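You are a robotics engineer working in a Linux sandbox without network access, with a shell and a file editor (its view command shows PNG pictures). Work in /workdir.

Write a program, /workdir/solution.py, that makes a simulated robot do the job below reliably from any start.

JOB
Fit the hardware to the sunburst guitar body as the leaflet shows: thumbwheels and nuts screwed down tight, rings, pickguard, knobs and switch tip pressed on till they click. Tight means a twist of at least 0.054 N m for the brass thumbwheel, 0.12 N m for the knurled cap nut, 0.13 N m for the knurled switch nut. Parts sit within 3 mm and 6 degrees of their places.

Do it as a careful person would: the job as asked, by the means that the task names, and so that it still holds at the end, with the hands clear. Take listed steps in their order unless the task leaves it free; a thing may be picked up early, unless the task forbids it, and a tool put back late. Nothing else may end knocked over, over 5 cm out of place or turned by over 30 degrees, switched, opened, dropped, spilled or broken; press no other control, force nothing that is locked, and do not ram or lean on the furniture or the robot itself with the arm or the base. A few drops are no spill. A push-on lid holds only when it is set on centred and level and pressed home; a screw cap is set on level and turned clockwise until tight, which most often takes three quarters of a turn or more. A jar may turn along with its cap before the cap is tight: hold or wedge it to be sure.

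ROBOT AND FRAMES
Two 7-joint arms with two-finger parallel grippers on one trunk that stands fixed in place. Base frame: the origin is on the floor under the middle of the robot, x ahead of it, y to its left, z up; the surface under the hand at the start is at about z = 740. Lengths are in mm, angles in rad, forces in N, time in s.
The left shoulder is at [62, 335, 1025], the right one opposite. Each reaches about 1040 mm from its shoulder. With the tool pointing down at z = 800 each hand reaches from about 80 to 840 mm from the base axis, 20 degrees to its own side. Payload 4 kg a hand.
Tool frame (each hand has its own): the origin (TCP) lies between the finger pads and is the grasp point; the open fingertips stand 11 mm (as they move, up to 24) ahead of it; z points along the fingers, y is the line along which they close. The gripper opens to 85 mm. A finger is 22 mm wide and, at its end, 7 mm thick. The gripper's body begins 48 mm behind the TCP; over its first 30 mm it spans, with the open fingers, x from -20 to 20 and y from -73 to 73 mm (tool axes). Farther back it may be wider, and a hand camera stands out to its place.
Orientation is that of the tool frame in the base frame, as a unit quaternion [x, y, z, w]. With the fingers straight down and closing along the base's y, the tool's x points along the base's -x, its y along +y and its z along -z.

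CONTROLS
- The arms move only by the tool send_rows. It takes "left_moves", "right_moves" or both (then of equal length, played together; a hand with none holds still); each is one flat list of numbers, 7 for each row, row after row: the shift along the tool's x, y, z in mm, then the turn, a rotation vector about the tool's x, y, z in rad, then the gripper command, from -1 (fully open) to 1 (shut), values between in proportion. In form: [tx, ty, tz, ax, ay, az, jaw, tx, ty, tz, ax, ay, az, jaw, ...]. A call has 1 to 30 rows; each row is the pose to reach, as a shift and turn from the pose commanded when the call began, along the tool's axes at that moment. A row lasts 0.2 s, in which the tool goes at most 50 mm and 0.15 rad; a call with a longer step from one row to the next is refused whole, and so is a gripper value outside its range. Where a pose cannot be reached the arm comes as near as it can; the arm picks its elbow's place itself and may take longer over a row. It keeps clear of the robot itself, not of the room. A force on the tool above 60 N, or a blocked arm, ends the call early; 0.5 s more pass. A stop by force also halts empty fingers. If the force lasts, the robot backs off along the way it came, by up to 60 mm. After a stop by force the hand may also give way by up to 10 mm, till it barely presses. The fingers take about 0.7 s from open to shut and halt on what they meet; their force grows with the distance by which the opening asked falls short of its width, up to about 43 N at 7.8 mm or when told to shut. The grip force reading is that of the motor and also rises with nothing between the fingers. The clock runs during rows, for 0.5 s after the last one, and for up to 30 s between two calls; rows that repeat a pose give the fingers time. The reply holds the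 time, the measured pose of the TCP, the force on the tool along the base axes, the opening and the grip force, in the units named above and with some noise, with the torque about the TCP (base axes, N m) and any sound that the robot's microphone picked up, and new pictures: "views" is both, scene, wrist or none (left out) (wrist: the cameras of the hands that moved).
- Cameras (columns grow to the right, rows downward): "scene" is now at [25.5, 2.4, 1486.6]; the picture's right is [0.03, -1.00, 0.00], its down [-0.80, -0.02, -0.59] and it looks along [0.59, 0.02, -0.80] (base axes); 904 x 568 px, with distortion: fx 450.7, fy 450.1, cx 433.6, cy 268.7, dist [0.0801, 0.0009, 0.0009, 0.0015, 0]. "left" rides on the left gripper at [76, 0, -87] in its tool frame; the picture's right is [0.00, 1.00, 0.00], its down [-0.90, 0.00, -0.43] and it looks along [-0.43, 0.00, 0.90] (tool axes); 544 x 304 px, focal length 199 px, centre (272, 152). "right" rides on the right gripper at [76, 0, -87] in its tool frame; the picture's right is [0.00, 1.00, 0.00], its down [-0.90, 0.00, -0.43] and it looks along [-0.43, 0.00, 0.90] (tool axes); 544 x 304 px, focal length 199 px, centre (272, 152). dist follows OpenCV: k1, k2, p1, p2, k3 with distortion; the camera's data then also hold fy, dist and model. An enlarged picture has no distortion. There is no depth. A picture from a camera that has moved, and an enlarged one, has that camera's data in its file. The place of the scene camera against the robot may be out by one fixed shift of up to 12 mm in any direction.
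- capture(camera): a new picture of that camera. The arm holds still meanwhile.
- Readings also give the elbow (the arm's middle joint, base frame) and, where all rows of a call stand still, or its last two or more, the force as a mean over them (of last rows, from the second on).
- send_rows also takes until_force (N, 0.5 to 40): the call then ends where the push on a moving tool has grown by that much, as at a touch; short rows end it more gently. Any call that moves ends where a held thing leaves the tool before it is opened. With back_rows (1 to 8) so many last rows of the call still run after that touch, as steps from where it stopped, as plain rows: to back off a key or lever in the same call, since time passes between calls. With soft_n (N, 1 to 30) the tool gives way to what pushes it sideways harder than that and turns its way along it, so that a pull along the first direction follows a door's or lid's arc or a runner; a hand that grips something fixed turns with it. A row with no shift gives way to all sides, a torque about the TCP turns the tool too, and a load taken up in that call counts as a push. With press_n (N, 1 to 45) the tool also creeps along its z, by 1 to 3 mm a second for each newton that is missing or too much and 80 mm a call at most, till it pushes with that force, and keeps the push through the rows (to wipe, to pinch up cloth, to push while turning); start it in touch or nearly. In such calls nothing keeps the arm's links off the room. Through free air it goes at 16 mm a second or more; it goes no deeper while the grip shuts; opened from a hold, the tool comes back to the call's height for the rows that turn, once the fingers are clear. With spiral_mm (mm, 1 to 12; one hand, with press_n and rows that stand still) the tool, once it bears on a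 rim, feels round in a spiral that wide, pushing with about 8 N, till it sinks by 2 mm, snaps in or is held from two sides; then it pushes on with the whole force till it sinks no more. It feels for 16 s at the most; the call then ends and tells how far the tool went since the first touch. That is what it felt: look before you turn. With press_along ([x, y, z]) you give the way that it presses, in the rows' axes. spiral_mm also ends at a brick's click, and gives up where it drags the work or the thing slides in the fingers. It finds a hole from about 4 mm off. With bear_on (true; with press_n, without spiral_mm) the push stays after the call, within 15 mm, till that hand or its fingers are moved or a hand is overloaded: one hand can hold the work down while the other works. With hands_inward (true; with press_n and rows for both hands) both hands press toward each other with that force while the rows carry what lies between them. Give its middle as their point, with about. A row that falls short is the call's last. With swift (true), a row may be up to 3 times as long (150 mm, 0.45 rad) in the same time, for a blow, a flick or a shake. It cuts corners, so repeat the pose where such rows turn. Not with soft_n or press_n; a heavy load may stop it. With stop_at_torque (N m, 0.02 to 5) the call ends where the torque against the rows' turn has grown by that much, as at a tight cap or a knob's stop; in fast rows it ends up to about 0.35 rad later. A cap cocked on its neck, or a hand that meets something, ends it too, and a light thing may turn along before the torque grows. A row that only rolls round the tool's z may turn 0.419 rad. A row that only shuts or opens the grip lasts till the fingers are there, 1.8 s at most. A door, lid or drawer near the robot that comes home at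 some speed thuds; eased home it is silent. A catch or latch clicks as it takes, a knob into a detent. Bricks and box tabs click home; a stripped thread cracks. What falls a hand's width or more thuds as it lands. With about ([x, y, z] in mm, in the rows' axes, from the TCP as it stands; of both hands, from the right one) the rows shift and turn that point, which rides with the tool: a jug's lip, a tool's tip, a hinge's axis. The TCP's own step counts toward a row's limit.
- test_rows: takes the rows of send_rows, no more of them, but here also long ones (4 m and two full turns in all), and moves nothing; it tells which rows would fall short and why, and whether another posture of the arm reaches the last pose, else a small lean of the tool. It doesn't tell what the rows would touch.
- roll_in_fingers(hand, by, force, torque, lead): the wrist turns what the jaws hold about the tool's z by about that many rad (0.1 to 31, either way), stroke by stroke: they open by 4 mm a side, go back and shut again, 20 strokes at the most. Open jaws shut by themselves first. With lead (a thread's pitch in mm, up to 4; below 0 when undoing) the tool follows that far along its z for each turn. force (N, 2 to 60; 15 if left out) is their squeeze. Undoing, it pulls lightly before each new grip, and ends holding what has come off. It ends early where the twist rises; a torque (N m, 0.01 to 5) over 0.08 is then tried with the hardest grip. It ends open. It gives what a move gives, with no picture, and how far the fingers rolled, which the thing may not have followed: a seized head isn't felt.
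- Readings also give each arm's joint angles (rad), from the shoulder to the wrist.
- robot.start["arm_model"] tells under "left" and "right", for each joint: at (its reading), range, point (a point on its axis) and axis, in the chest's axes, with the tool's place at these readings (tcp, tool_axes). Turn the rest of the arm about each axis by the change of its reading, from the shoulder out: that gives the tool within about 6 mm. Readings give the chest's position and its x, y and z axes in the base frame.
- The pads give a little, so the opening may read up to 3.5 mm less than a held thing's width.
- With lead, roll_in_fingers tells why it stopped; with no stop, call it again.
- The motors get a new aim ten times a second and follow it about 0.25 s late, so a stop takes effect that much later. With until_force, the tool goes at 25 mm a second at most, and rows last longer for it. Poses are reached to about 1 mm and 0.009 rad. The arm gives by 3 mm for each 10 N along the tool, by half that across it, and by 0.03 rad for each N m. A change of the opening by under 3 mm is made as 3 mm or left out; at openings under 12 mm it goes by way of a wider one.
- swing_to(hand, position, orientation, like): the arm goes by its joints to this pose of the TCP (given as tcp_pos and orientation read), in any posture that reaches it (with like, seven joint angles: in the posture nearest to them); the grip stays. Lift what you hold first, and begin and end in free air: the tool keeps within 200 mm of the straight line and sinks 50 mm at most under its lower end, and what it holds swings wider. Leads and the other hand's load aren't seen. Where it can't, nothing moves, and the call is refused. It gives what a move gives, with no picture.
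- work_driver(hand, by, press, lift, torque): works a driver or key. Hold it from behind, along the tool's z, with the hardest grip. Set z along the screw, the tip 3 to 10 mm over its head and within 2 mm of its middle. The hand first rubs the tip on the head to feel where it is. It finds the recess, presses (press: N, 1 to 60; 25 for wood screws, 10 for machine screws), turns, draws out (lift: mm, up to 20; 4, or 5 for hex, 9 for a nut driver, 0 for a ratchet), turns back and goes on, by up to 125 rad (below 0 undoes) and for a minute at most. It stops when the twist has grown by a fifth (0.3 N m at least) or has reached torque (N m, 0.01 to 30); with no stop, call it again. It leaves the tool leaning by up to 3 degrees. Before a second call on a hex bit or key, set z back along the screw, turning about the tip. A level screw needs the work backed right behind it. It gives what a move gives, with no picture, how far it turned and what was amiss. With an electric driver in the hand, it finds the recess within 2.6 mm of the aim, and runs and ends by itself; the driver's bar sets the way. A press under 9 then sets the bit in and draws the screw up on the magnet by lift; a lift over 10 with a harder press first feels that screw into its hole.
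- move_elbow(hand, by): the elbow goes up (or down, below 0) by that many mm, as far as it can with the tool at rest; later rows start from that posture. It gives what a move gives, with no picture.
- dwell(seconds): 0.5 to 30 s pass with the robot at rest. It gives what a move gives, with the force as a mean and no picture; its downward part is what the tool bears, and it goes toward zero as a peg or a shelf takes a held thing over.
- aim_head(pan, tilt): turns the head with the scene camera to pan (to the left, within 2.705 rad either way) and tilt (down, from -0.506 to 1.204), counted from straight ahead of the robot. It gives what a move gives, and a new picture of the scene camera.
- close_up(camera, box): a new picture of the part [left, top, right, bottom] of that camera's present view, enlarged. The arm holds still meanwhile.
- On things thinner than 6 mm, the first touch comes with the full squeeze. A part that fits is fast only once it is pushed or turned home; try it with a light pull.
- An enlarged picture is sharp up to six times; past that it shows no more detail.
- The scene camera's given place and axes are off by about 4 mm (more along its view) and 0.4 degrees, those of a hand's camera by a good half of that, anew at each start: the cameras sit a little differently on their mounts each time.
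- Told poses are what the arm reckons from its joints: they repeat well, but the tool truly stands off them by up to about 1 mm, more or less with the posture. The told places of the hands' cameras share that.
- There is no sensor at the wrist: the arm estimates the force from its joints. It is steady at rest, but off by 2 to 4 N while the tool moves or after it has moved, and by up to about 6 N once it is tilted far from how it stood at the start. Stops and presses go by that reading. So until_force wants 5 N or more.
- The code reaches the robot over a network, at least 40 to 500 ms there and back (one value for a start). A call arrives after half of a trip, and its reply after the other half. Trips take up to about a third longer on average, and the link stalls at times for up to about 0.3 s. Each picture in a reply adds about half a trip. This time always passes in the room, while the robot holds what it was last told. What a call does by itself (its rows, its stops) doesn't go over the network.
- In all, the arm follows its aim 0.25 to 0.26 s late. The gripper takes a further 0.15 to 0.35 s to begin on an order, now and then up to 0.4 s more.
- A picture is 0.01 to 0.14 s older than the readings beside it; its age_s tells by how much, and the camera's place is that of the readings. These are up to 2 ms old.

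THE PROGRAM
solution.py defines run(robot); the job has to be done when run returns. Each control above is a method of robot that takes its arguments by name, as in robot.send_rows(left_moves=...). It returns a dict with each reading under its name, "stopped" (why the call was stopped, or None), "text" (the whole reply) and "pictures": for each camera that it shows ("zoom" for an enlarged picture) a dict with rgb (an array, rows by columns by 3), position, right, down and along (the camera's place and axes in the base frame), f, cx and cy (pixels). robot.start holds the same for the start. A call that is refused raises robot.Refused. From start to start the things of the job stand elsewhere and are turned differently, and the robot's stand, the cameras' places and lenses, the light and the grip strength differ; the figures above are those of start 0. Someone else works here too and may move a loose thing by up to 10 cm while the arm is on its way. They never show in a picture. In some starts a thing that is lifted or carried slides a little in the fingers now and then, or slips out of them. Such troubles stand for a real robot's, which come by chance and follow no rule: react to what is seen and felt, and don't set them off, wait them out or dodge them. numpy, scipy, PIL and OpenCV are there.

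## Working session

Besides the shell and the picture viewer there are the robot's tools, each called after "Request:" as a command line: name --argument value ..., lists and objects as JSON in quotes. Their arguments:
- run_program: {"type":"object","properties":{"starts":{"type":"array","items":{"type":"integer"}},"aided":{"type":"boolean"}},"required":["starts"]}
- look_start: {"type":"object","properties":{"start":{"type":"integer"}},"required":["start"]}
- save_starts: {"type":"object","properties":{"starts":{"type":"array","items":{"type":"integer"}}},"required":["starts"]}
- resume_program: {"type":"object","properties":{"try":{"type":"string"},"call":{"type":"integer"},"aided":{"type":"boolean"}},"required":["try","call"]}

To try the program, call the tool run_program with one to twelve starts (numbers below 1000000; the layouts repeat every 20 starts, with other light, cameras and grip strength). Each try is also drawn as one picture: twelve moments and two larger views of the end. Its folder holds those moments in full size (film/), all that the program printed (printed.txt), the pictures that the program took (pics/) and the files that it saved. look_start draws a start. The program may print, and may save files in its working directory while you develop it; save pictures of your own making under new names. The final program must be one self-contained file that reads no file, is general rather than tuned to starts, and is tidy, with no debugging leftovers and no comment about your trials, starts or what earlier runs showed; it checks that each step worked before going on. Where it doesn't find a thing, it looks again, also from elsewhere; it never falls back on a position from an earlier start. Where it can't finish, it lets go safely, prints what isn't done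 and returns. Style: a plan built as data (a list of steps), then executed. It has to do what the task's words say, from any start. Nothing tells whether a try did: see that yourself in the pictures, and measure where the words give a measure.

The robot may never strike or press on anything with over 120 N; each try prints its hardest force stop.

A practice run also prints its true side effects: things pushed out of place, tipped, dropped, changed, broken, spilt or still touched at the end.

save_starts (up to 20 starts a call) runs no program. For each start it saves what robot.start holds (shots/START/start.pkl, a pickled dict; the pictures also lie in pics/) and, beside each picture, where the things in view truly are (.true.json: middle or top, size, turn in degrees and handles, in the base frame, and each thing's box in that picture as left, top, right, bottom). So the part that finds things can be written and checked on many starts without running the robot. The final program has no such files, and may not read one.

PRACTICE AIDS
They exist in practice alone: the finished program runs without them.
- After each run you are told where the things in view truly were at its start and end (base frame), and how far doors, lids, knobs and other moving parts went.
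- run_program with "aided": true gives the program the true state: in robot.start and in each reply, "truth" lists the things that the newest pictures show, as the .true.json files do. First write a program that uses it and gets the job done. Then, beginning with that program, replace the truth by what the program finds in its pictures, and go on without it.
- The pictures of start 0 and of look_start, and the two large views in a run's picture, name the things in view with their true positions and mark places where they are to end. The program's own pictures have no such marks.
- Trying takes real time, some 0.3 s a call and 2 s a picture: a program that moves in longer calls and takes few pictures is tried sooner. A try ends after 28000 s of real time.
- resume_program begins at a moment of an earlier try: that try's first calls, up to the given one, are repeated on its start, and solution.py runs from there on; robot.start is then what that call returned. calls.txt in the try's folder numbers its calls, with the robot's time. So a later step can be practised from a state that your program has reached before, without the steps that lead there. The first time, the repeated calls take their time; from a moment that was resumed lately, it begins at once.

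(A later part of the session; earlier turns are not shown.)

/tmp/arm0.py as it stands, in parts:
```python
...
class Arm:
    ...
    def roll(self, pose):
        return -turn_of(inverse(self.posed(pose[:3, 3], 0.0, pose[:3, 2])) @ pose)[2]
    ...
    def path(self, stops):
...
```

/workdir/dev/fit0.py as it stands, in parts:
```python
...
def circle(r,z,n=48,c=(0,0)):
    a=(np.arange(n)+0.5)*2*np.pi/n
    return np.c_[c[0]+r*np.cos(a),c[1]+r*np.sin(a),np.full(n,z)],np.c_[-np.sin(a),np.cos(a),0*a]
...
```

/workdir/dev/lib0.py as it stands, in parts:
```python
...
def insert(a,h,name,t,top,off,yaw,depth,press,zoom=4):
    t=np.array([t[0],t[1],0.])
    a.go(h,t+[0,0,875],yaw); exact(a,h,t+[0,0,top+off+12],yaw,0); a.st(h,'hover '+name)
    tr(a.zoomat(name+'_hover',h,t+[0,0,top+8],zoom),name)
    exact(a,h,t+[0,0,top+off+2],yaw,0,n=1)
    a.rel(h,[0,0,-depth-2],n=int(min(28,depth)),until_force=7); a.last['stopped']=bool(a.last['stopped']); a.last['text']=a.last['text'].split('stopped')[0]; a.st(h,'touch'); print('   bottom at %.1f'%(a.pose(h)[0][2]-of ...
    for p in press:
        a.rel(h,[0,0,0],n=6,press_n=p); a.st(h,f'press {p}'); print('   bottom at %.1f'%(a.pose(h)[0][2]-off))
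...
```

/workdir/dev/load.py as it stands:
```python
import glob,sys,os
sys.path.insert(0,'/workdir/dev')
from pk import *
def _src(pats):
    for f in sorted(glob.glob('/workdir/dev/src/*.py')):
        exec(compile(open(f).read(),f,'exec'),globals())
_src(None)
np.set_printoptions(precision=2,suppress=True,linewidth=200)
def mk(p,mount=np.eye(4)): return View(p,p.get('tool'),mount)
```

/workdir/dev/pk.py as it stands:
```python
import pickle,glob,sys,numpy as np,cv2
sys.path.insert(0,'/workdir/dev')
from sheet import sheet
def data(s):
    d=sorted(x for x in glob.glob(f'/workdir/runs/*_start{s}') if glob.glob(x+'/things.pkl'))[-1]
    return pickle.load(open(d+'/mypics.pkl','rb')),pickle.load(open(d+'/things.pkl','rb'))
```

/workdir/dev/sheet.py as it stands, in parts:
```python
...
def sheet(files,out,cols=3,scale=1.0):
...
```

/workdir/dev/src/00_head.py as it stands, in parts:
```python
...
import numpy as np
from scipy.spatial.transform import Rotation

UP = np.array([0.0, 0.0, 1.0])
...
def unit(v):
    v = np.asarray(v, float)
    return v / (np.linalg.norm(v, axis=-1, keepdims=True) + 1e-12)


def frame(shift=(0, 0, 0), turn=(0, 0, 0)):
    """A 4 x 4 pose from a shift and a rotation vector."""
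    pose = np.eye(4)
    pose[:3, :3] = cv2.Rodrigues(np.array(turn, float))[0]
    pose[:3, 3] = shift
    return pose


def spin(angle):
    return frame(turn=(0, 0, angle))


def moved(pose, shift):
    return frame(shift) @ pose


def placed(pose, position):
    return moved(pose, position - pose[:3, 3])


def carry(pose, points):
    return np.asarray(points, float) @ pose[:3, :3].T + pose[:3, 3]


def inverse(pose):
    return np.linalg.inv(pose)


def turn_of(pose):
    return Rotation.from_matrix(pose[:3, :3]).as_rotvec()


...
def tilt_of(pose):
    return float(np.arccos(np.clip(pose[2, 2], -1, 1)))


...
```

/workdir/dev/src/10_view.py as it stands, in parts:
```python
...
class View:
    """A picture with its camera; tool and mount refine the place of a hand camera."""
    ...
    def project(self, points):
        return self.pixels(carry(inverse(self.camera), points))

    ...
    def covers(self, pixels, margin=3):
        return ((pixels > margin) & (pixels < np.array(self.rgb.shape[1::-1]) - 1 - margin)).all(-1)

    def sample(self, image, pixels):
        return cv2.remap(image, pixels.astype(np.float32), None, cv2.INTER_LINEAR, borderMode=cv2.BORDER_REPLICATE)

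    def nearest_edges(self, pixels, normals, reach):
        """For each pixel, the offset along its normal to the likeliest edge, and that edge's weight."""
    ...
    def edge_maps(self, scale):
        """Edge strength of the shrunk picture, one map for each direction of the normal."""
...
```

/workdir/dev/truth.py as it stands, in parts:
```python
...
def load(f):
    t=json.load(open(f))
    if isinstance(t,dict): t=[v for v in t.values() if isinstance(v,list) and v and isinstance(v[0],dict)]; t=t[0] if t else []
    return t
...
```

```bash
cd /workdir; cat > dev/src/20_fit.py <<'E'


# ---------------------------------------------------------------- edge models
# A model is an array of edge samples: point, tangent, the normals of the two faces
# that meet there, and a flag for a mere limb of a round face.

def rim(core, spacing, step):
    """Feet on a convex core outline with their outward normals, and which of them lie on a bend."""
    core = np.array(core, float)
    if len(core) == 1:
        angles = np.arange(0, 2 * np.pi - 1e-6, step / 2)
        return np.repeat(core, len(angles), 0), angles, np.full(len(angles), step / 2)
    samples = []
    for a, b, c in zip(core, np.roll(core, -1, 0), np.roll(core, -2, 0)):
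        out, onward = (np.arctan2(-v[0], v[1]) for v in (b - a, c - b))
        count = max(1, round(np.linalg.norm(b - a) / spacing))
        samples += [(*(a + (b - a) * (i + 0.5) / count), out, 0) for i in range(count)]
        bend = (onward - out) % (2 * np.pi)
        count = max(1, round(bend / step / 2))
        samples += [(*b, out + bend * (i + 0.5) / count, bend / count) for i in range(count)]
    samples = np.array(samples)
    return samples[:, :2], samples[:, 2], samples[:, 3]


def swept(core, profile, spacing=3.0, step=np.pi / 12):
    """Edges of the solid whose section at each (radius, height) is the core grown by that radius.

    The profile runs with the solid on its left; its first and last points only give the end faces.
    """
    feet, angles, bends = rim(core, spacing, step)
    profile = np.array(profile, float)
    runs = unit(np.diff(profile, axis=0))

    def lifted(r, z, turn=0.0):
        return np.c_[r * np.cos(angles + turn), r * np.sin(angles + turn), np.full(len(angles), z)]

    base, edges = np.c_[feet, np.zeros(len(feet))], []
    for i in range(1, len(profile) - 1):
        faces = [lifted(dz, -dr) for dr, dz in runs[i - 1:i + 1]]
        edges.append(np.c_[base + lifted(*profile[i]), lifted(1, 0, np.pi / 2), faces[0], faces[1], 0 * angles])
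        if i < len(profile) - 2:
            (dr, dz), count = runs[i], int(np.linalg.norm(profile[i + 1] - profile[i]) / spacing * 2)
            for k in (np.arange(count) + 0.5) / max(count, 1):
                point = base + lifted(*(profile[i] + k * (profile[i + 1] - profile[i])))
                sides = [lifted(dz, -dr, turn) for turn in (-bends / 2, bends / 2)]
                edges.append(np.c_[point, lifted(dr, dz), sides[0], sides[1], 1 + 0 * angles][bends > 0])
    return np.vstack(edges)


def marking(core, radius, z, facing=1, spacing=3.0):
    """The outline of a hole or patch on a face that looks up (1) or down (-1)."""
    edges = swept(core, [(radius + 1, z), (radius, z), (radius - 1, z)], spacing, np.pi / 4)
    edges[:, [8, 11]] = facing
    return edges


def box(x, y):
    return [(x, -y), (x, y), (-x, y), (-x, -y)]


def in_sight(edges, seen):
    """The edge samples that show when the model stands at pose seen in a camera's axes."""
    to_eye = inverse(seen)[:3, 3] - edges[:, :3]
    first, second = ((edges[:, i:i + 3] * to_eye).sum(1) > 0 for i in (6, 9))
    return edges[np.where(edges[:, 12] > 0, first != second, first | second)]


def drawn(edges, seen, view):
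    """Pixels of edge samples and their normals in the picture."""
    pixels = view.pixels(carry(seen, edges[:, :3]))
    along = unit(view.pixels(carry(seen, edges[:, :3] + 0.1 * edges[:, 3:6])) - pixels)
    return pixels, along[:, ::-1] * [-1, 1]


# ---------------------------------------------------------------- fitting models to pictures

def refine(edges, views, stand, spread, reaches=(8, 5, 3, 2, 2)):
    """Fit the numbers x that lay the model on the pictures' edges.

    stand(x) gives the model's pose in each view's camera axes; x is expected within spread of zero.
    Returns x and the share of the model's edges that the pictures bear out.
    """
    spread = np.array(spread, float)
    x = np.zeros(len(spread))
    for reach in reaches:
        found = []
        for view, seen in zip(views, stand(x)):
            shown = in_sight(edges, seen)
            pixels, normals = drawn(shown, seen, view)
            inside = view.covers(pixels)
            if inside.sum() < 10:
                return x, 0.0
            pixels, normals = pixels[inside], normals[inside]
            offsets, weights = view.nearest_edges(pixels, normals, reach)
            found.append((shown[inside, :3], pixels + offsets[:, None] * normals, normals, weights))

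        def misses(at):
            return np.concatenate([((view.pixels(carry(seen, points)) - goals) * across).sum(1)
                                   for view, seen, (points, goals, across, _) in zip(views, stand(at), found)])

        weights, miss = np.concatenate([f[3] for f in found]), misses(x)
        slopes = np.array([misses(x + 1e-3 * change) - miss for change in np.diag(spread)]).T * 1e3
        step = np.zeros(len(x))
        for _ in range(5):
            trust = weights / (1 + ((miss + slopes @ step) / max(0.6, reach / 4)) ** 2)
            normal = slopes.T @ (slopes * trust[:, None]) + 4 * np.eye(len(x))
            step = np.linalg.solve(normal, -slopes.T @ (trust * miss) - 4 * x / spread)
        x = x + step * spread
    return x, float(np.mean(weights * np.exp(-((miss + slopes @ step) / 1.5) ** 2)))


def settle(edges, views, pose, spread, reaches=(8, 5, 3, 2, 2)):
    """The pose near the given one, by spread along and about its own axes, that fits best."""
    seen = [inverse(view.camera) @ pose for view in views]
    x, support = refine(edges, views, lambda x: [s @ frame(x[:3], x[3:]) for s in seen], spread, reaches)
    return pose @ frame(x[:3], x[3:]), support


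def slide(edges, view, poses, reach, grain):
    """For each pose, how well it fits when slid across the picture by up to reach mm, and where to."""
    back = inverse(view.camera)
    scale = min(1.0, (back @ poses[0])[2, 3] / view.f / grain)
    radius = int(reach * view.f * scale / (back @ poses[0])[2, 3]) + 1
    pad = 2 * radius + 1
    maps = np.pad(view.edge_maps(scale), ((0, 0), (pad, pad), (pad, pad)))
    windows = np.lib.stride_tricks.sliding_window_view(maps, (pad, pad), axis=(1, 2))
    results = []
    for pose in poses:
        shown = in_sight(edges, back @ pose)
        pixels, normals = drawn(shown[::len(shown) // 150 + 1], back @ pose, view)
        bins = np.round(np.arctan2(normals[:, 1], normals[:, 0]) / np.pi * EDGE_BINS).astype(int) % EDGE_BINS
        corner = np.round((pixels + 0.5) * scale - 0.5).astype(int) + pad - radius
        corner = np.clip(corner, 0, np.array(windows.shape[2:0:-1]) - 1)
        scores = windows[bins, corner[:, 1], corner[:, 0]].mean(0)
        shift = np.array(np.unravel_index(scores.argmax(), scores.shape))[::-1] - radius
        results.append((scores.max(), view.ray(view.project(pose[:3, 3]) + shift / scale)))
    return results


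def search(edges, views, poses, reach, grain, spread, keep=1):
    """Slide each pose to its best place in the views, then settle the most promising. Best first."""
    ranked = []
    for pose, *hits in zip(poses, *(slide(edges, view, poses, reach, grain) for view in views)):
        squeezes = [np.eye(3) - np.outer(ray, ray) for _, ray in hits]
        level = np.diag([0, 0, 0.01])
        place = np.linalg.solve(sum(squeezes) + level,
                                sum(s @ v.camera[:3, 3] for s, v in zip(squeezes, views)) + level @ pose[:3, 3])
        miss = max(np.linalg.norm(s @ (place - v.camera[:3, 3])) for s, v in zip(squeezes, views))
        ranked.append((np.mean([score for score, _ in hits]) / (1 + (miss / 4) ** 2), placed(pose, place)))
    ranked.sort(key=lambda item: -item[0])
    return sorted((settle(edges, views, pose, spread) for _, pose in ranked[:keep]), key=lambda item: -item[1])
E
cat >> dev/load.py <<'E'
def over(view,edges,pose,scale=1.5,col=(0,255,0),im=None):
    if im is None: im=cv2.resize(view.rgb[:,:,::-1],None,fx=scale,fy=scale,interpolation=cv2.INTER_CUBIC)
    seen=inverse(view.camera)@pose; u,_=drawn(in_sight(edges,seen),seen,view)
    for p in u:
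        if np.abs(p).max()<3000: cv2.circle(im,tuple(int(q) for q in np.round(((p+0.5)*scale-0.5)*16)),12,col,-1,cv2.LINE_AA,4)
    return im
def ortho(view,pose,z,xr,yr,res):
    X,Y=np.meshgrid(np.arange(xr[1],xr[0],-res),np.arange(yr[1],yr[0],-res),indexing='ij')
    return view.sample(view.rgb,view.project(carry(pose,np.dstack([X,Y,0*X+z]))))[:,:,::-1].copy()
def grid(im,xr,yr,res,step):
    for x in range(int(np.ceil(xr[0]/step))*step,int(xr[1]),step): r=int(round((xr[1]-x)/res)); cv2.line(im,(0,r),(im.shape[1],r),(0,0,255),1); cv2.putText(im,str(x),(2,r-2),0,.4,(0,255,255))
    for y in range(int(np.ceil(yr[0]/step))*step,int(yr[1]),step): c=int(round((yr[1]-y)/res)); cv2.line(im,(c,0),(c,im.shape[0]),(0,0,255),1); cv2.putText(im,str(y),(c+2,12),0,.4,(0,255,255))
    return im
E
python3 - <<'E'
import sys; sys.path.insert(0,'/workdir/dev')
from load import *
P,T=data(4); v=mk(P['sl']); o=T['off']+[552,0,0]
for px in((100,325),(340,313)):
    r=v.ray(np.array(px)/0.9); print('floor line',v.camera[:3,3]-r*v.camera[2,3]/r[2]-o)
a=grid(ortho(mk(P['sm']),frame(o),785,(-190,190),(-230,270),0.5),(-190,190),(-230,270),.5,50)
P0=pickle.load(open('runs/004_start0/mypics.pkl','rb'))
b=grid(ortho(View(P0['L_guard_2']),frame([676,372,0]),759,(-35,35),(-83.3,83.3),1/6),(-35,35),(-83.3,83.3),1/6,10)
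cv2.imwrite('/tmp/s.png',np.vstack([a,b[:,:1000]]))
E
```

```text
floor line [ 345.77 1409.86    0.  ]
floor line [341.8  957.07   0.  ]
```

View /tmp/s.png

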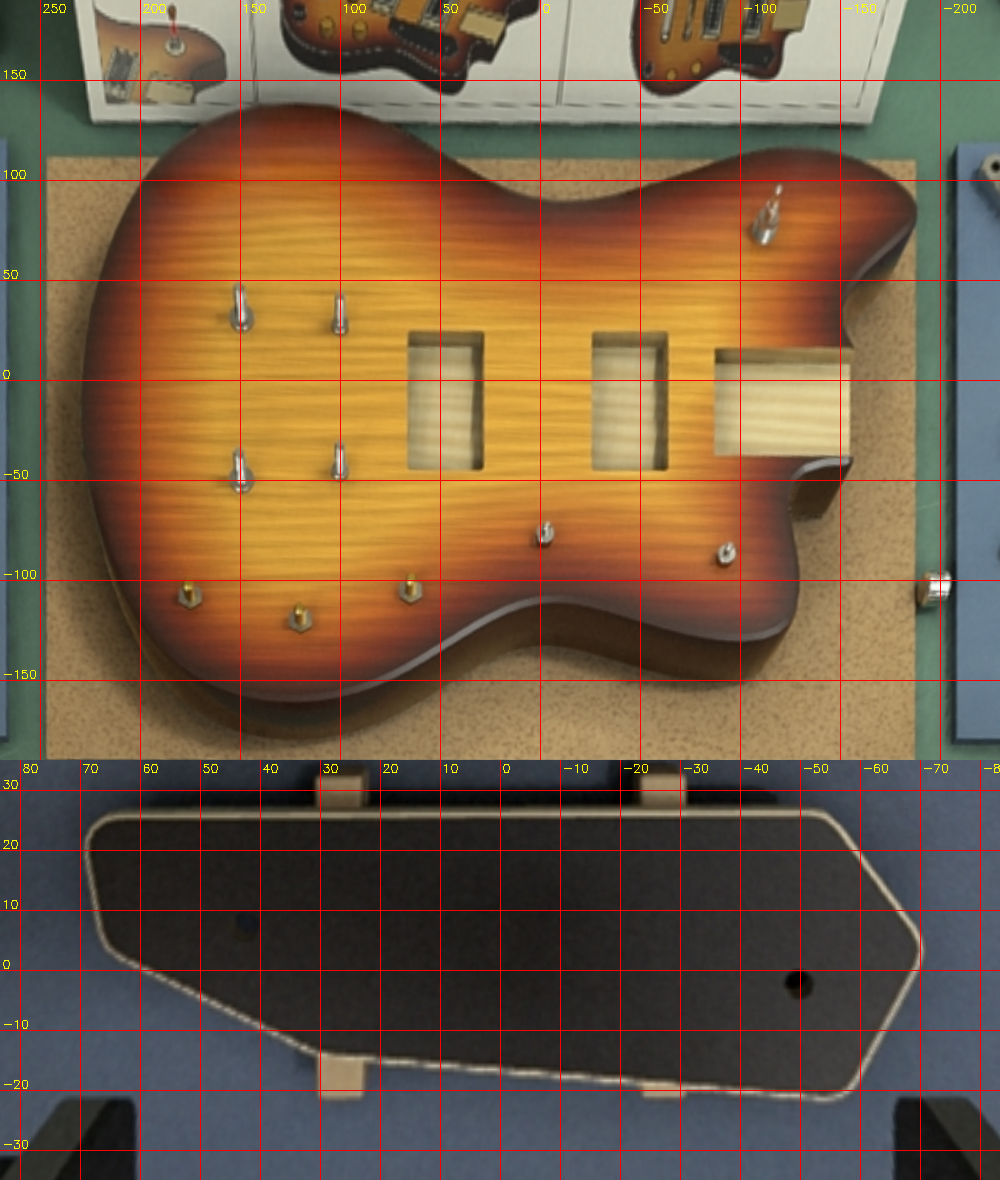

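```bash
cd /workdir; cat > dev/src/30_parts.py <<'E'


# ---------------------------------------------------------------- the hardware

POINT = [(0, 0)]


class Kind:
    """One sort of part. Its frame has the origin in the middle of the underside, a long part lies along y."""

    def __init__(self, name, colour, core, profile, top=(), under=(), count=1):
        self.name, self.colour, self.count = name, colour, count
        self.core = np.array(core, float)
        self.round = len(core) == 1
        self.radius, self.height = np.max(profile, 0)
        self.width = 2 * self.radius + np.ptp(self.core[:, 0])
        self.length = 2 * self.radius + np.ptp(self.core[:, 1])
        ends = [(profile[0][0] - 1, profile[0][1]), *profile, (profile[-1][0] - 1, profile[-1][1])]
        self.shell = swept(core, ends, 3.0 if self.round else 2.5)
        self.edges = np.vstack([self.shell, *top, *under])


def holes(places, radius, z, facing=1):
    return [marking([place], radius, z, facing) for place in places]


GUARD_HOLES = [(5.0, 46.0), (-5.0, -46.0)]
SADDLES = [swept(np.add(box(1.5, 3.3), (0, y)), [(0, 9), (1, 9), (1, 13.5), (0, 13.5)])
           for y in np.linspace(-26, 26, 6)]
POLES = [(x, y) for x in (-8.55, 8.55) for y in np.linspace(-25.75, 25.75, 6)]

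WHEEL = Kind("thumbwheel", "gold", POINT, [(9.35, 0), (9.35, 3.5), (8.96, 4)],
             holes(POINT, 2.77, 4), holes(POINT, 2.77, 0, -1), count=2)
TAIL = Kind("tailpiece", "pale", [(0, -41.8), (0, 41.8)], [(9.5, 0), (9.5, 10), (7.47, 12)],
            holes([(0, -41), (0, 41)], 3.35, 12), holes([(0, -41), (0, 41)], 3.35, 0, -1))
BRIDGE = Kind("bridge", "mixed", [(0, -38), (0, 38)], [(6.5, 0), (6.5, 8.5), (5.9, 9)],
              holes([(0, -37), (0, 37)], 2.8, 9) + SADDLES, holes([(0, -37), (0, 37)], 2.8, 0, -1))
CAP = Kind("cap nut", "pale", POINT, [(7.8, 0), (7.8, 9.55), (6.39, 12)], under=holes(POINT, 3.3, 0, -1), count=2)
PICKUP = Kind("pickup", "dark", box(16, 32), [(3, 0), (3, 22), (1, 23.5)],
              [marking(box(15, 31.1), 0.5, 23.5)] + holes(POLES, 2.5, 23.7), count=2)
RING = Kind("pickup ring", "pale", box(20.5, 41.5), [(3, 0), (3, 8)],
            [swept(box(18.25, 34.35), [(2.5, 8), (1.5, 8), (1.5, 0), (2.5, 0)], 2.5)], count=2)
GUARD = Kind("pickguard", "dark", [(19, -49), (19, 68), (3, 65), (-11.5, 34), (-18.5, -49), (0.5, -61)],
             [(5, 0), (5, 3)], holes(GUARD_HOLES, 2.3, 3))
KNOB_PROFILE = [(12.45, 0), (12.45, 11.5), (11.4, 14.46)]
BLACK = Kind("black knob", "dark", POINT, KNOB_PROFILE, under=holes(POINT, 3.3, 0, -1))
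GOLD = Kind("gold knob", "gold", POINT, KNOB_PROFILE, under=holes(POINT, 3.3, 0, -1), count=2)
WASHER = Kind("switch washer", "pale", POINT, [(16.9, 0), (16.9, 1.6)], holes(POINT, 6.31, 1.6))
NUT = Kind("switch nut", "pale", POINT, [(9.35, 0), (9.35, 5.5), (8.96, 6)],
           holes(POINT, 6.26, 6), holes(POINT, 6.26, 0, -1))
TIP = Kind("switch tip", "amber", POINT, [(4.93, 0), (5.95, 10.3), (5.48, 14.7), (2.97, 16.9)],
           under=holes(POINT, 2.2, 0, -1))


# ---------------------------------------------------------------- the guitar body
# The body's frame has its origin on the table top midway between the pickup cavities, the tail toward +y.

def post(x, y, *profile):
    """Edges of a pin on the body, from its (radius, height over the body's face) corners."""
    corners = [(r, FACE + z) for r, z in profile]
    return swept([(x, y)], [(corners[0][0] + 1, corners[0][1]), *corners, (0, corners[-1][1])], step=np.pi / 6)


FACE = 45.0
STUDS = [(-41, 151), (41, 151)]
POSTS = [(-37, 101), (37, 101)]
POTS = [(-100.4, 177), (-113, 121), (-98, 65)]
PINS = [(-71, -3), (-81, -95)]
CAVITIES = [(0, 46.9), (0, -46.9)]
SWITCH = (85.8, -115)
FEATURES = {
    **{p: post(*p, (6.37, 1.1), (2.99, 1.1), (2.99, 19.3), (2.0, 20.9)) for p in STUDS},
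    **{p: post(*p, (4.41, 0), (4.41, 2.2), (2.5, 2.2), (2.5, 19.2), (1.52, 20.9)) for p in POSTS},
    **{p: post(*p, (2.96, 2.1), (2.96, 11.85), (1.8, 13.1)) for p in POTS},
    **{p: post(*p, (4.37, 0), (4.37, 5.1), (1.98, 5.1), (1.98, 10.8), (1.1, 11.8)) for p in PINS},
    **{p: marking(np.add(box(33.45, 17.57), p), 2, FACE, spacing=1.5) for p in CAVITIES},
    SWITCH: post(*SWITCH, (5.97, 1), (5.97, 9), (3, 9), (3, 15), (1.9, 15), (1.9, 25.1), (1.05, 26)),
}
BODY_EDGES = np.vstack(list(FEATURES.values()))
BODY_OUTLINE = [(0, 229), (100, 205), (142, 160), (148, 100), (102, -5), (126, -120), (118, -165), (93, -190),
                (45, -156), (-30, -156), (-42, -128), (-115, -128), (-120, -85), (-102, -5), (-148, 95),
                (-146, 160), (-100, 205)]
E
cat > dev/cal.py <<'E'
from load import *
def calib(P,T,hand,verbose=False):
    views=[mk(P[f'cal_{hand}_{k}']) for k in range(3)]
    body=frame(T['off']+[552,0,740])
    cav=np.vstack([FEATURES[p] for p in CAVITIES])
    body=search(BODY_EDGES,views[:1],[body],25,0.8,[3,3,1e-3,1e-6,1e-6,0.02])[0][0]
    per=[search(BODY_EDGES,[v],[body],8,0.5,[3,3,2,0.01,0.01,0.01])[0] for v in views]
    def stand(x): return [inverse(v.told@frame(x[:3],x[3:6]))@body@frame((x[6],x[7],0),(0,0,x[8])) for v in views]
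    x,s=refine(BODY_EDGES,views,stand,[2,2,2,.006,.006,.006,4,4,.01],(14,10,7,5,3,2,2))
    b=body@frame((x[6],x[7],0),(0,0,x[8])); m=frame(x[:3],x[3:6])
    if verbose:
        print(hand,x[:3],x[3:6]*1000,b[:3,3]-T['off']-[552,0,740],turn_of(b)[2]*1000,round(s,2),[round(p[1],2) for p in per])
        for v in views:
            v.camera=v.told@m; q,ss=settle(BODY_EDGES,[v],b,[1,1,1e-3,1e-6,1e-6,0.005],(3,2,2)); print('    ',(q-b)[:3,3],round(ss,2))
    return m,b,views
if __name__=='__main__':
    ims=[]
    for s in(3,4,16):
        P,T=data(s)
        for h in('right','left'):
            m,b,views=calib(P,T,h,True)
            if s==16: ims+=[(h,over(v,BODY_EDGES,b,1)) for v in views]
    sheet(ims,'/tmp/s.png',3)
E
cd dev; time python3 cal.py
```

```text
right [-2.43  2.73  3.94] [8.42 0.01 4.25] [-4.37 -0.02 -0.  ] -6.267164082907881 0.45 [0.54, 0.83, 0.44]
     [-0.09  0.31  0.  ] 0.41
     [-0.58 -0.1   0.  ] 0.59
     [ 1.17 -0.02  0.  ] 0.61
left [ 2.07  1.73 -2.66] [-1.73  1.34  0.55] [-4.03 -1.2  -0.  ] 2.5173287605700643 0.69 [0.73, 0.75, 0.45]
     [-0.1   0.08 -0.  ] 0.72
     [ 0.51 -0.06  0.  ] 0.74
     [-0.05 -0.07  0.  ] 0.75
right [-1.25 -1.12 -2.94] [ 0.27 -3.55  0.72] [-4.35 -1.02 -0.  ] -1.6586924765259963 0.8 [0.83, 0.79, 0.83]
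     [-0.08  0.04 -0.  ] 0.81
     [-0.04 -0.07  0.  ] 0.79
     [0.18 0.   0.  ] 0.82
left [-0.74  0.98  4.57] [ 0.94 -0.87 -1.38] [-3.86 -1.09 -0.  ] -2.7100663764002335 0.76 [0.63, 0.61, 0.68]
     [-0.13 -0.08 -0.  ] 0.74
     [0.02 0.08 0.  ] 0.77
     [0.06 0.01 0.  ] 0.78
right [ 0.31  2.14 -0.86] [ 0.43 -3.29  1.05] [-3.92 -0.92 -0.  ] 5.126973531532502 0.72 [0.82, 0.63, 0.81]
     [-0.19 -0.08 -0.  ] 0.81
     [-0.02  0.09  0.  ] 0.62
     [ 0.14 -0.05  0.  ] 0.8
left [0.59 0.6  3.  ] [ 1.02  1.16 -1.64] [-3.85 -0.88  0.  ] -2.559742167350645 0.75 [0.75, 0.76, 0.77]
     [ 0.11  0.08 -0.  ] 0.74
     [ 0.13 -0.05 -0.  ] 0.76
     [-0.15 -0.03  0.  ] 0.77
real	0m13.490s
user	0m9.199s
sys	0m2.773s
```

View /tmp/s.png

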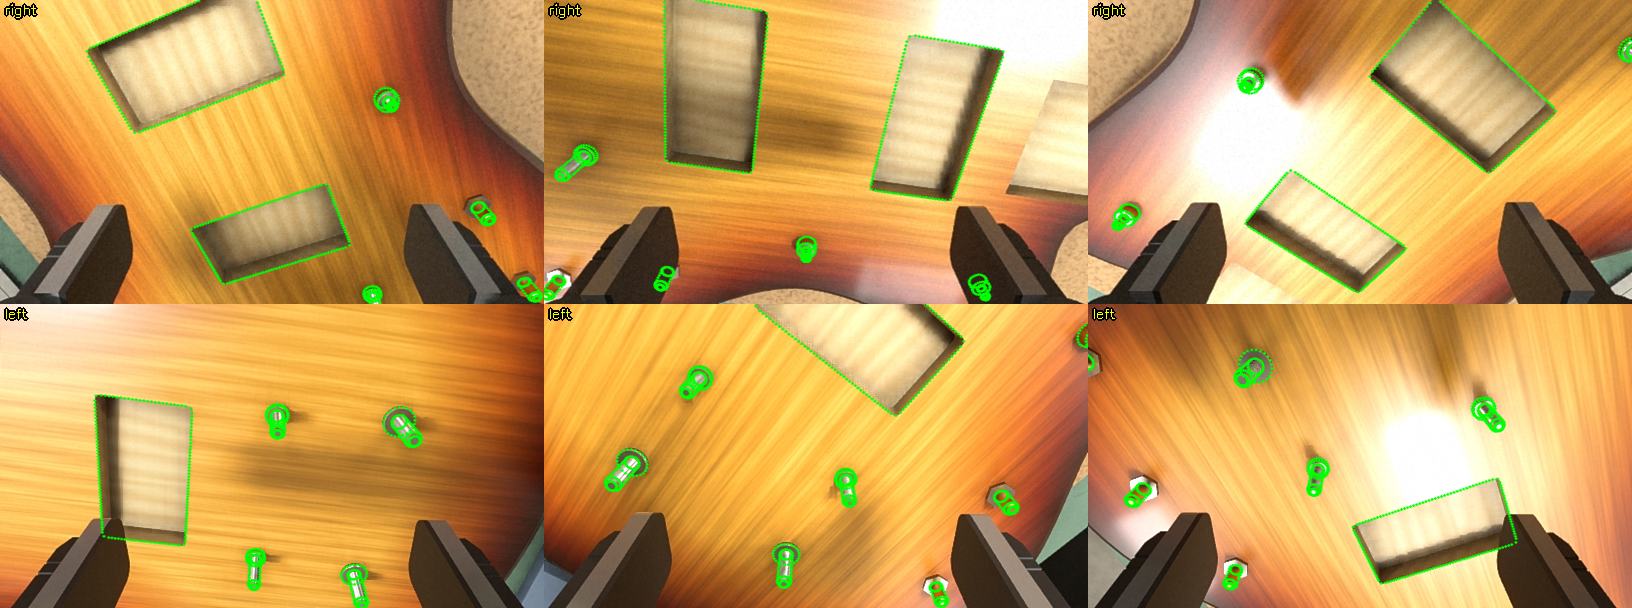

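```bash
cd /workdir; cat > dev/src/40_locate.py <<'E'


# ---------------------------------------------------------------- measuring with the hand cameras

def calibrate(views, body):
    """The camera's mount and the body's pose, from views taken with the wrist rolled differently."""
    heights = [moved(body, rise * UP) for rise in (-5, -2.5, 0, 2.5, 5)]
    loose = [3, 3, 2, 0.005, 0.005, 0.015]
    singles = [search(BODY_EDGES, [view], heights, 30, 0.8, loose, keep=3)[0][0] for view in views]
    marks = np.array([(x, y, FACE) for x in (-60, 60) for y in (-30, 100)])
    spread = np.array([3, 3, 3, 0.005, 0.005, 0.005, 20, 20, 0.05])

    def unpack(x):
        return frame(x[:3], x[3:6]), body @ frame((x[6], x[7], 0), (0, 0, x[8]))

    def stand(x):
        mount, pose = unpack(x)
        return [inverse(view.told @ mount) @ pose for view in views]

    def misses(x):
        return np.concatenate([(carry(seen, marks) - carry(inverse(view.camera) @ single, marks)).ravel()
                               for view, seen, single in zip(views, stand(x), singles)] + [x / spread / 2])

    first = least_squares(misses, np.zeros(9), x_scale=spread).x
    more, support = refine(BODY_EDGES, views, lambda x: stand(first + x), spread, (5, 4, 3, 2, 2))
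    return (*unpack(first + more), support)


def attitudes(kind, heading, upset):
    """Ways in which a loose part may lie: leaning or on its side, and with upset also upside down."""
    if not kind.round:
        rolls = np.radians(np.arange(-180, 180, 15) if upset else (-30, -15, 0, 15, 30))
        return [spin(heading + turn) @ frame(turn=(pitch, 0, 0)) @ frame(turn=(0, roll, 0))
                for turn in np.radians(np.arange(-12, 13, 4)) for roll in rolls for pitch in (-0.16, 0, 0.16)]
    ways = []
    for tilt in np.radians(np.arange(0, 181 if upset else 106, 15)):
        count = max(1, round(24 * np.sin(tilt)))
        ways += [frame(turn=tilt * spin(2 * np.pi * i / count)[:3, 0]) for i in range(count)]
    return ways


def middle(kind, pose):
    return carry(pose, (0, 0, kind.height / 2))


def lowest(kind, pose):
    return carry(pose, kind.shell[:, :3])[:, 2].min()


def locate(kind, views, place, heading, upset=False):
    """The pose of a loose part that lies near place, and how well the pictures bear it out."""
    poses = [moved(way, place - middle(kind, way)) for way in attitudes(kind, heading, upset)]
    spread = [2, 2, 2, 0.15, 0.15, 1e-6 if kind.round else 0.06]
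    grain = 0.5 if kind.round else 0.9
    fits = search(kind.edges, views, poses, 22, grain, spread, keep=8)
    level = [pose for pose in poses if tilt_of(pose) < 0.01]
    pose, support = search(kind.edges, views, level, 22, grain, np.multiply(spread, [1, 1, 1, 0.03, 0.03, 1]))[0]
    return (pose, support) if support > fits[0][1] - 0.03 else fits[0]
E
sed -i 's/^from scipy.spatial.transform import Rotation/from scipy.optimize import least_squares\nfrom scipy.spatial.transform import Rotation/' dev/src/00_head.py
cat > dev/t_parts.py <<'E'
from load import *
import time
KN={'chrome pickup':PICKUP,'saddle bridge':BRIDGE,'tailpiece bar':TAIL,'switch washer':WASHER,'pickup ring':RING,'black pickguard':GUARD,'brass thumbwheel':WHEEL,'knurled cap nut':CAP,'gold volume knob':GOLD,'black tone knob':BLACK,'knurled switch nut':NUT}
def mounts(s):
    f=f'/tmp/mounts{s}.pkl'
    if not os.path.exists(f):
        P,T=data(s); M={}
        for h in('right','left'):
            m,b,sup=calibrate([mk(P[f'cal_{h}_{k}']) for k in range(3)],frame(T['off']+[556,-6,740])); M[h]=m
            print(s,h,m[:3,3],turn_of(m)*1000,b[:3,3],round(turn_of(b)[2]*1000,1),round(sup,2))
        pickle.dump(M,open(f,'wb'))
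    return pickle.load(open(f,'rb'))
if __name__=='__main__':
  ims=[];out=[]
  for s in map(int,sys.argv[1].split(',')):
    P,T=data(s); M=mounts(s)
    for k in P:
        if 'thing' in P[k] and k.endswith('_0'):
            t=P[k]['thing']; kind=KN[t['name']]; h=P[k]['cam']
            if len(sys.argv)>2 and sys.argv[2] not in kind.name: continue
            V=[mk(P[k[:-1]+i],M[h]) for i in '01']; t0=time.time()
            hd=np.radians(t['yaw']+(90 if kind is GUARD else 0)+5)
            pose,sup=locate(kind,V,np.array(t['centre'])+[5,-4,2],hd)
            print(s,kind.name[:9].ljust(9),'err',middle(kind,pose)-t['centre'],'tilt %.0f/%d low %.1f sup %.2f  %.1fs'%(np.degrees(tilt_of(pose)),t['tilt'],lowest(kind,pose),sup,time.time()-t0))
            ims.append((f'{s} {kind.name}',over(V[0],kind.edges,pose,1))); out.append((kind.name,V,pose))
  sheet(ims,'/tmp/s.png',4,0.75)
E
cd dev; rm -f /tmp/mounts*; time python3 t_parts.py 3,4,16
```

```text
3 right [-5.8   0.56  1.52] [-10.51  19.44  11.37] [452.65   2.29 740.  ] 2.0 0.38
3 left [ 3.5   4.53 -1.  ] [ 8.29 -4.15 -2.39] [451.1    0.69 740.  ] 0.0 0.45
3 thumbwhee err [0.97 0.49 2.54] tilt 4/0 low 756.9 sup 0.50  1.5s
3 thumbwhee err [ 0.65 -0.21  3.13] tilt 0/0 low 758.1 sup 0.44  1.6s
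3 switch nu err [ 0.08 -0.3   3.59] tilt 6/0 low 757.7 sup 0.48  1.6s
3 switch wa err [ 0.67 -0.19  3.06] tilt 4/0 low 757.2 sup 0.63  1.3s
3 gold knob err [ 0.39 -0.25  1.58] tilt 0/0 low 750.3 sup 0.44  1.7s
3 gold knob err [-0.06 -0.28  3.12] tilt 1/0 low 751.6 sup 0.49  1.7s
3 cap nut   err [0.3  0.01 3.93] tilt 0/0 low 743.9 sup 0.49  1.6s
3 bridge    err [ 0.54 -0.28  1.01] tilt 0/0 low 743.5 sup 0.62  1.3s
3 cap nut   err [-0.28 -0.07  2.9 ] tilt 0/0 low 742.9 sup 0.42  1.6s
3 tailpiece err [ 0.99 -0.64  3.82] tilt 11/7 low 741.6 sup 0.61  1.3s
3 black kno err [1.27 0.69 2.34] tilt 0/0 low 743.1 sup 0.43  1.7s
3 pickguard err [ 0.3  -4.24 -0.9 ] tilt 5/0 low 752.1 sup 0.78  1.3s
3 pickup ri err [ 1.5  -1.17 -0.82] tilt 0/0 low 739.0 sup 0.65  1.3s
3 pickup    err [ 1.61 -0.22 -1.06] tilt 0/0 low 739.0 sup 0.67  1.5s
3 pickup    err [ 1.38 -0.66 -1.5 ] tilt 0/0 low 746.6 sup 0.71  1.5s
3 pickup ri err [ 1.08 -1.2  -2.41] tilt 0/0 low 737.3 sup 0.79  1.4s
4 right [-1.38 -1.1  -2.95] [ 0.37 -2.88 -0.51] [ 552.65 -100.    740.  ] -0.3 0.8
4 left [-1.65  3.51  3.65] [ 6.42  2.5  -0.82] [ 552.22 -100.6   740.  ] 7.2 0.49
4 cap nut   err [-0.88  1.11 -6.82] tilt 88/90 low 733.2 sup 0.44  1.7s
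4 thumbwhee err [-0.39 -0.34  0.42] tilt 0/0 low 755.4 sup 0.72  1.8s
4 thumbwhee err [-0.28  0.6   0.34] tilt 0/0 low 755.3 sup 0.54  1.6s
4 switch nu err [ 0.1   0.15 -1.56] tilt 0/0 low 753.4 sup 0.64  1.5s
4 switch wa err [ 0.15  0.08 -0.99] tilt 2/0 low 753.6 sup 0.69  1.2s
4 bridge    err [ 0.74 -0.31 -4.35] tilt 0/0 low 746.1 sup 0.63  1.3s
4 gold knob err [-1.22 -0.33 -0.45] tilt 0/0 low 748.3 sup 0.51  1.4s
4 tailpiece err [ 1.65  0.68 -3.91] tilt 2/0 low 734.5 sup 0.63  1.0s
4 gold knob err [-0.95 -0.1  -1.03] tilt 0/0 low 739.7 sup 0.63  1.5s
4 cap nut   err [-1.07  0.4  -0.07] tilt 0/0 low 739.9 sup 0.61  1.5s
4 black kno err [-0.61  0.03 -0.27] tilt 24/24 low 740.1 sup 0.61  1.5s
4 pickguard err [ 1.11 -4.77 -0.17] tilt 0/0 low 755.3 sup 0.77  1.0s
4 pickup    err [ 1.94 -0.98  1.32] tilt 0/0 low 741.5 sup 0.70  1.2s
4 pickup ri err [0.91 0.03 0.57] tilt 0/0 low 748.5 sup 0.82  1.0s
4 pickup ri err [ 0.82 -0.26  0.97] tilt 0/0 low 749.0 sup 0.77  1.0s
4 pickup    err [ 1.48 -0.31  1.78] tilt 0/0 low 742.0 sup 0.63  1.2s
16 right [ 0.34  2.15 -0.88] [ 0.46 -3.28 -1.13] [553.09 -99.89 740.  ] 7.3 0.72
16 left [0.48 0.48 3.03] [ 0.37  1.77 -2.18] [553.22 -99.87 740.  ] -1.9 0.75
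16 gold knob err [ 0.14 -0.82  0.02] tilt 75/75 low 739.1 sup 0.62  1.5s
16 thumbwhee err [ 0.32  0.11 -0.31] tilt 0/0 low 754.7 sup 0.67  1.4s
16 switch wa err [0.53 0.05 0.86] tilt 0/0 low 756.0 sup 0.57  1.2s
16 switch nu err [-0.28  0.66  2.31] tilt 0/0 low 757.3 sup 0.57  1.5s
16 black kno err [ 0.92  0.11 -1.59] tilt 0/0 low 747.2 sup 0.53  1.6s
16 cap nut   err [ 0.46  0.08 -0.01] tilt 0/0 low 748.0 sup 0.60  1.7s
16 bridge    err [-0.39  0.56 -2.02] tilt 7/7 low 740.0 sup 0.72  1.1s
16 cap nut   err [ 0.11 -0.09  0.1 ] tilt 0/0 low 740.1 sup 0.47  1.3s
16 thumbwhee err [0.29 0.06 0.03] tilt 0/0 low 755.0 sup 0.68  1.3s
16 gold knob err [ 0.31 -0.38 -0.9 ] tilt 0/0 low 739.9 sup 0.63  1.4s
16 tailpiece err [ 0.75 -0.7  -0.17] tilt 0/0 low 739.8 sup 0.65  0.9s
16 pickup    err [ 0.46  0.24 -0.52] tilt 0/0 low 747.7 sup 0.57  1.2s
16 pickup    err [-0.32  0.37 -0.02] tilt 0/0 low 740.1 sup 0.71  1.2s
16 pickup ri err [ 0.16  0.4  -0.65] tilt 0/0 low 739.3 sup 0.82  1.0s
16 pickguard err [ 0.12 -3.15 -0.87] tilt 4/0 low 753.0 sup 0.78  1.0s
16 pickup ri err [ 1.08 -0.66 -0.41] tilt 0/0 low 739.5 sup 0.82  1.0s
real	1m23.834s
user	1m11.371s
sys	0m8.081s
```

```bash
cd /workdir/dev; python3 - <<'E'
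from load import *
for s in (3,4):
    P,T=data(s); print(s)
    for k,p in P.items():
        if 'tool' in p and (k.startswith('cal') or k[-3:] in('1_0','1_1','2_0','2_1')):
            ax=np.array([p[q] for q in('right','down','along')]).T
            print('  ',k,p['position']-carry(p['tool'],CAMERA_AT),Rotation.from_matrix(p['tool'][:3,:3].T@ax).as_rotvec()*1000,p['age_s'])
    st=pickle.load(open(f'../shots/{s}/start.pkl','rb'))
    for h in('left','right'):
        T=frame(st[h+'_tcp_pos'],Rotation.from_quat(st[h+'_orientation']).as_rotvec()); print('  start',h,carry(inverse(T),st['pictures'][h]['position']))
E
```

```text
3
   cal_right_0 [-0.06 -0.14 -0.1 ] [-347.04 -348.63 1542.96] 0.029
   cal_right_1 [-0.62 -0.19 -0.07] [-350.26 -351.28 1542.06] 0.032
   cal_right_2 [-0.46  0.21  0.06] [-350.63 -347.53 1542.59] 0.034
   right_1_0 [-0.43  0.09  0.06] [-346.71 -348.88 1542.62] 0.045
   right_1_1 [-0.12  0.07 -0.05] [-350.13 -346.72 1542.03] 0.015
   right_2_0 [0.89 0.46 0.47] [-348.42 -347.96 1542.07] 0.018
   right_2_1 [-0.06  0.4   0.01] [-346.8  -348.38 1543.03] 0.021
   right_11_0 [-0.82 -0.4   0.08] [-349.89 -349.17 1541.55] 0.031
   right_11_1 [ 0.43  0.03 -0.15] [-350.21 -348.93 1543.81] 0.029
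   cal_left_0 [0.73 0.82 0.61] [-347.15 -347.31 1542.93] 0.033
   cal_left_1 [-0.05  1.3   0.73] [-348.53 -347.98 1543.73] 0.023
   cal_left_2 [0.12 0.67 0.38] [-349.39 -350.73 1544.93] 0.038
   left_1_0 [0.62 0.73 0.2 ] [-346.21 -349.03 1544.46] 0.018
   left_1_1 [0.81 0.54 0.3 ] [-349.07 -348.55 1543.61] 0.027
   left_2_0 [-0.04  0.66  0.53] [-346.2  -347.27 1542.  ] 0.019
   left_2_1 [1.11 0.24 0.43] [-348.88 -351.04 1542.1 ] 0.036
  start left [ 75.4    0.72 -87.6 ]
  start right [ 76.4  -0.2 -87. ]
4
   cal_right_0 [0.05 0.04 0.14] [-348.69 -347.49 1541.43] 0.035
   cal_right_1 [-0.34  0.15 -0.13] [-348.58 -348.76 1541.98] 0.025
   cal_right_2 [-0.4   0.27 -0.62] [-348.33 -347.95 1539.96] 0.026
   right_1_0 [ 0.09  0.89 -0.26] [-349.12 -346.94 1540.49] 0.047
   right_1_1 [-0.02  0.48  0.05] [-349.93 -349.58 1541.89] 0.043
   right_2_0 [0.07 0.93 0.03] [-346.13 -350.43 1541.24] 0.044
   right_2_1 [-0.25  0.45 -0.08] [-347.39 -348.41 1540.86] 0.02
   right_11_0 [-0.21  0.08  0.05] [-348.16 -347.28 1541.68] 0.022
   right_11_1 [-0.08  0.25 -0.04] [-350.47 -349.3  1543.19] 0.035
   cal_left_0 [0.78 0.36 0.81] [-349.52 -350.23 1540.51] 0.04
   cal_left_1 [0.63 0.16 0.46] [-349.8  -348.85 1541.88] 0.03
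   cal_left_2 [ 0.86 -0.17  0.25] [-347.38 -347.94 1543.32] 0.034
   left_1_0 [1.14 1.12 0.48] [-352.14 -347.6  1542.19] 0.021
   left_1_1 [ 1.05 -0.55  1.01] [-352.54 -349.78 1542.42] 0.021
   left_2_0 [ 0.62 -0.08  0.35] [-351.4  -352.88 1541.11] 0.028
   left_2_1 [ 0.52 -0.37  0.06] [-350.94 -352.52 1541.22] 0.039
  start left [ 74.8  -0.2 -87.6]
  start right [ 76.     0.52 -87.  ]
```

```bash
cd /workdir/dev; cat >> load.py <<'E'
_data=data
def data(s):
    P,T=_data(s)
    for h in('left','right'):
        L=[p for p in P.values() if p['cam']==h]
        D=[p['position']-carry(p['tool'],CAMERA_AT) for p in L]; m=np.mean(D,0)
        for p,d in zip(L,D): p['tool']=moved(p['tool'],d-m)
    return P,T
E
rm -f /tmp/mounts*; time python3 t_parts.py 3,4,16
```

```text
3 right [-5.73  0.23  1.55] [-11.18  19.34  11.15] [452.54   2.23 740.  ] 1.7 0.37
3 left [ 2.86  1.81 -3.8 ] [3.8  1.93 1.24] [452.4    0.63 740.  ] 7.9 0.51
3 thumbwhee err [0.6  0.23 2.75] tilt 0/0 low 757.7 sup 0.52  1.5s
3 thumbwhee err [ 0.28 -0.03  3.27] tilt 6/0 low 757.4 sup 0.59  1.5s
3 switch nu err [-0.21 -0.33  3.99] tilt 6/0 low 758.1 sup 0.53  1.5s
3 switch wa err [-0.06 -0.22  2.39] tilt 0/0 low 757.6 sup 0.50  1.2s
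3 gold knob err [ 0.37 -0.3   1.58] tilt 0/0 low 750.3 sup 0.44  1.5s
3 gold knob err [ 0.17 -0.56  2.16] tilt 0/0 low 750.9 sup 0.50  1.6s
3 cap nut   err [ 0.03 -0.2   3.78] tilt 0/0 low 743.8 sup 0.45  1.6s
3 bridge    err [ 0.55 -0.53 -0.44] tilt 0/0 low 742.1 sup 0.63  1.3s
3 cap nut   err [-0.38 -0.32  3.77] tilt 0/0 low 743.8 sup 0.46  1.5s
3 tailpiece err [ 0.99 -0.26  3.02] tilt 12/7 low 741.3 sup 0.56  1.1s
3 black kno err [ 0.18 -0.27  2.35] tilt 2/0 low 742.7 sup 0.51  1.5s
3 pickguard err [-1.5  -1.58  0.72] tilt 5/0 low 753.6 sup 0.79  1.1s
3 pickup ri err [-1.21  0.77  1.16] tilt 0/0 low 741.1 sup 0.83  1.2s
3 pickup    err [-0.93  1.05  1.28] tilt 0/0 low 741.4 sup 0.66  1.4s
3 pickup    err [-1.44  0.97  1.2 ] tilt 0/0 low 749.3 sup 0.68  1.4s
3 pickup ri err [-0.99  0.78 -0.02] tilt 0/0 low 739.8 sup 0.79  1.2s
4 right [-1.44 -1.65 -3.  ] [-2.51 -2.38 -1.45] [ 552.55 -100.26  740.  ] 0.4 0.8
4 left [-0.94  0.82  4.37] [ 0.44 -0.91 -2.9 ] [553.14 -99.79 740.  ] -1.2 0.74
4 cap nut   err [-1.03  1.31 -5.76] tilt 89/90 low 734.4 sup 0.45  1.5s
4 thumbwhee err [ 0.03  0.19 -0.66] tilt 0/0 low 754.3 sup 0.61  1.5s
4 thumbwhee err [-0.13  0.13  0.01] tilt 0/0 low 755.0 sup 0.61  1.5s
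4 switch nu err [-0.44  0.13  0.13] tilt 0/0 low 755.1 sup 0.68  1.5s
4 switch wa err [-0.52  0.19 -0.09] tilt 0/0 low 755.1 sup 0.76  1.3s
4 bridge    err [ 0.04  0.25 -3.44] tilt 0/0 low 747.0 sup 0.67  1.3s
4 gold knob err [-0.46 -0.06 -0.1 ] tilt 0/0 low 748.7 sup 0.68  1.5s
4 tailpiece err [-0.42 -0.24 -0.82] tilt 0/0 low 739.1 sup 0.61  1.1s
4 gold knob err [-0.64 -0.36 -1.29] tilt 0/0 low 739.5 sup 0.55  1.5s
4 cap nut   err [-0.72  0.18 -0.76] tilt 0/0 low 739.2 sup 0.58  1.5s
4 black kno err [-0.58 -0.12 -0.54] tilt 23/24 low 739.9 sup 0.65  1.6s
4 pickguard err [ 0.49 -3.57 -1.26] tilt 2/0 low 752.5 sup 0.82  1.1s
4 pickup    err [ 0.7  -0.47 -0.28] tilt 0/0 low 739.9 sup 0.75  1.4s
4 pickup ri err [ 0.32  0.04 -0.25] tilt 0/0 low 747.6 sup 0.90  1.1s
4 pickup ri err [ 0.32  0.1  -0.8 ] tilt 0/0 low 747.1 sup 0.90  1.0s
4 pickup    err [0.49 0.04 0.06] tilt 0/0 low 740.3 sup 0.70  1.4s
16 right [ 0.16  2.03 -0.96] [ 1.03 -2.83 -3.23] [552.96 -99.64 740.  ] 8.7 0.72
16 left [2.3  5.31 5.54] [23.88 -5.71 -3.14] [552.32 -98.01 740.  ] 3.2 0.44
16 gold knob err [-0.21 -0.71  0.33] tilt 75/75 low 739.4 sup 0.65  1.6s
16 thumbwhee err [ 0.24 -0.22  0.22] tilt 0/0 low 755.2 sup 0.54  1.5s
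16 switch wa err [ 0.38 -0.46 -1.8 ] tilt 0/0 low 753.4 sup 0.58  1.2s
16 switch nu err [ 0.58 -0.3  -1.71] tilt 4/0 low 752.6 sup 0.59  1.6s
16 black kno err [ 0.16 -0.37 -1.62] tilt 0/0 low 747.1 sup 0.61  1.6s
16 cap nut   err [-0.3   0.52  0.53] tilt 0/0 low 748.5 sup 0.45  1.5s
16 bridge    err [-0.43  1.01 -2.33] tilt 7/7 low 739.7 sup 0.71  1.4s
16 cap nut   err [-0.41  0.35  0.51] tilt 0/0 low 740.5 sup 0.45  1.5s
16 thumbwhee err [ 0.31 -0.37 -0.47] tilt 0/0 low 754.5 sup 0.51  1.5s
16 gold knob err [ 0.25  0.21 -1.61] tilt 3/0 low 738.5 sup 0.55  1.6s
16 tailpiece err [ 1.88 -2.25 -6.89] tilt 3/0 low 731.1 sup 0.60  1.1s
16 pickup    err [ 1.34 -0.47 -2.37] tilt 0/0 low 745.7 sup 0.68  1.4s
16 pickup    err [ 1.44 -0.2  -3.57] tilt 0/0 low 736.5 sup 0.62  1.3s
16 pickup ri err [ 0.39  0.5  -2.05] tilt 0/0 low 737.8 sup 0.79  1.2s
16 pickguard err [ 0.41 -3.66 -0.89] tilt 5/0 low 752.0 sup 0.78  1.3s
16 pickup ri err [ 3.84 -1.74 -8.22] tilt 1/0 low 730.8 sup 0.75  1.3s
real	1m19.464s
user	1m12.740s
sys	0m3.546s
```

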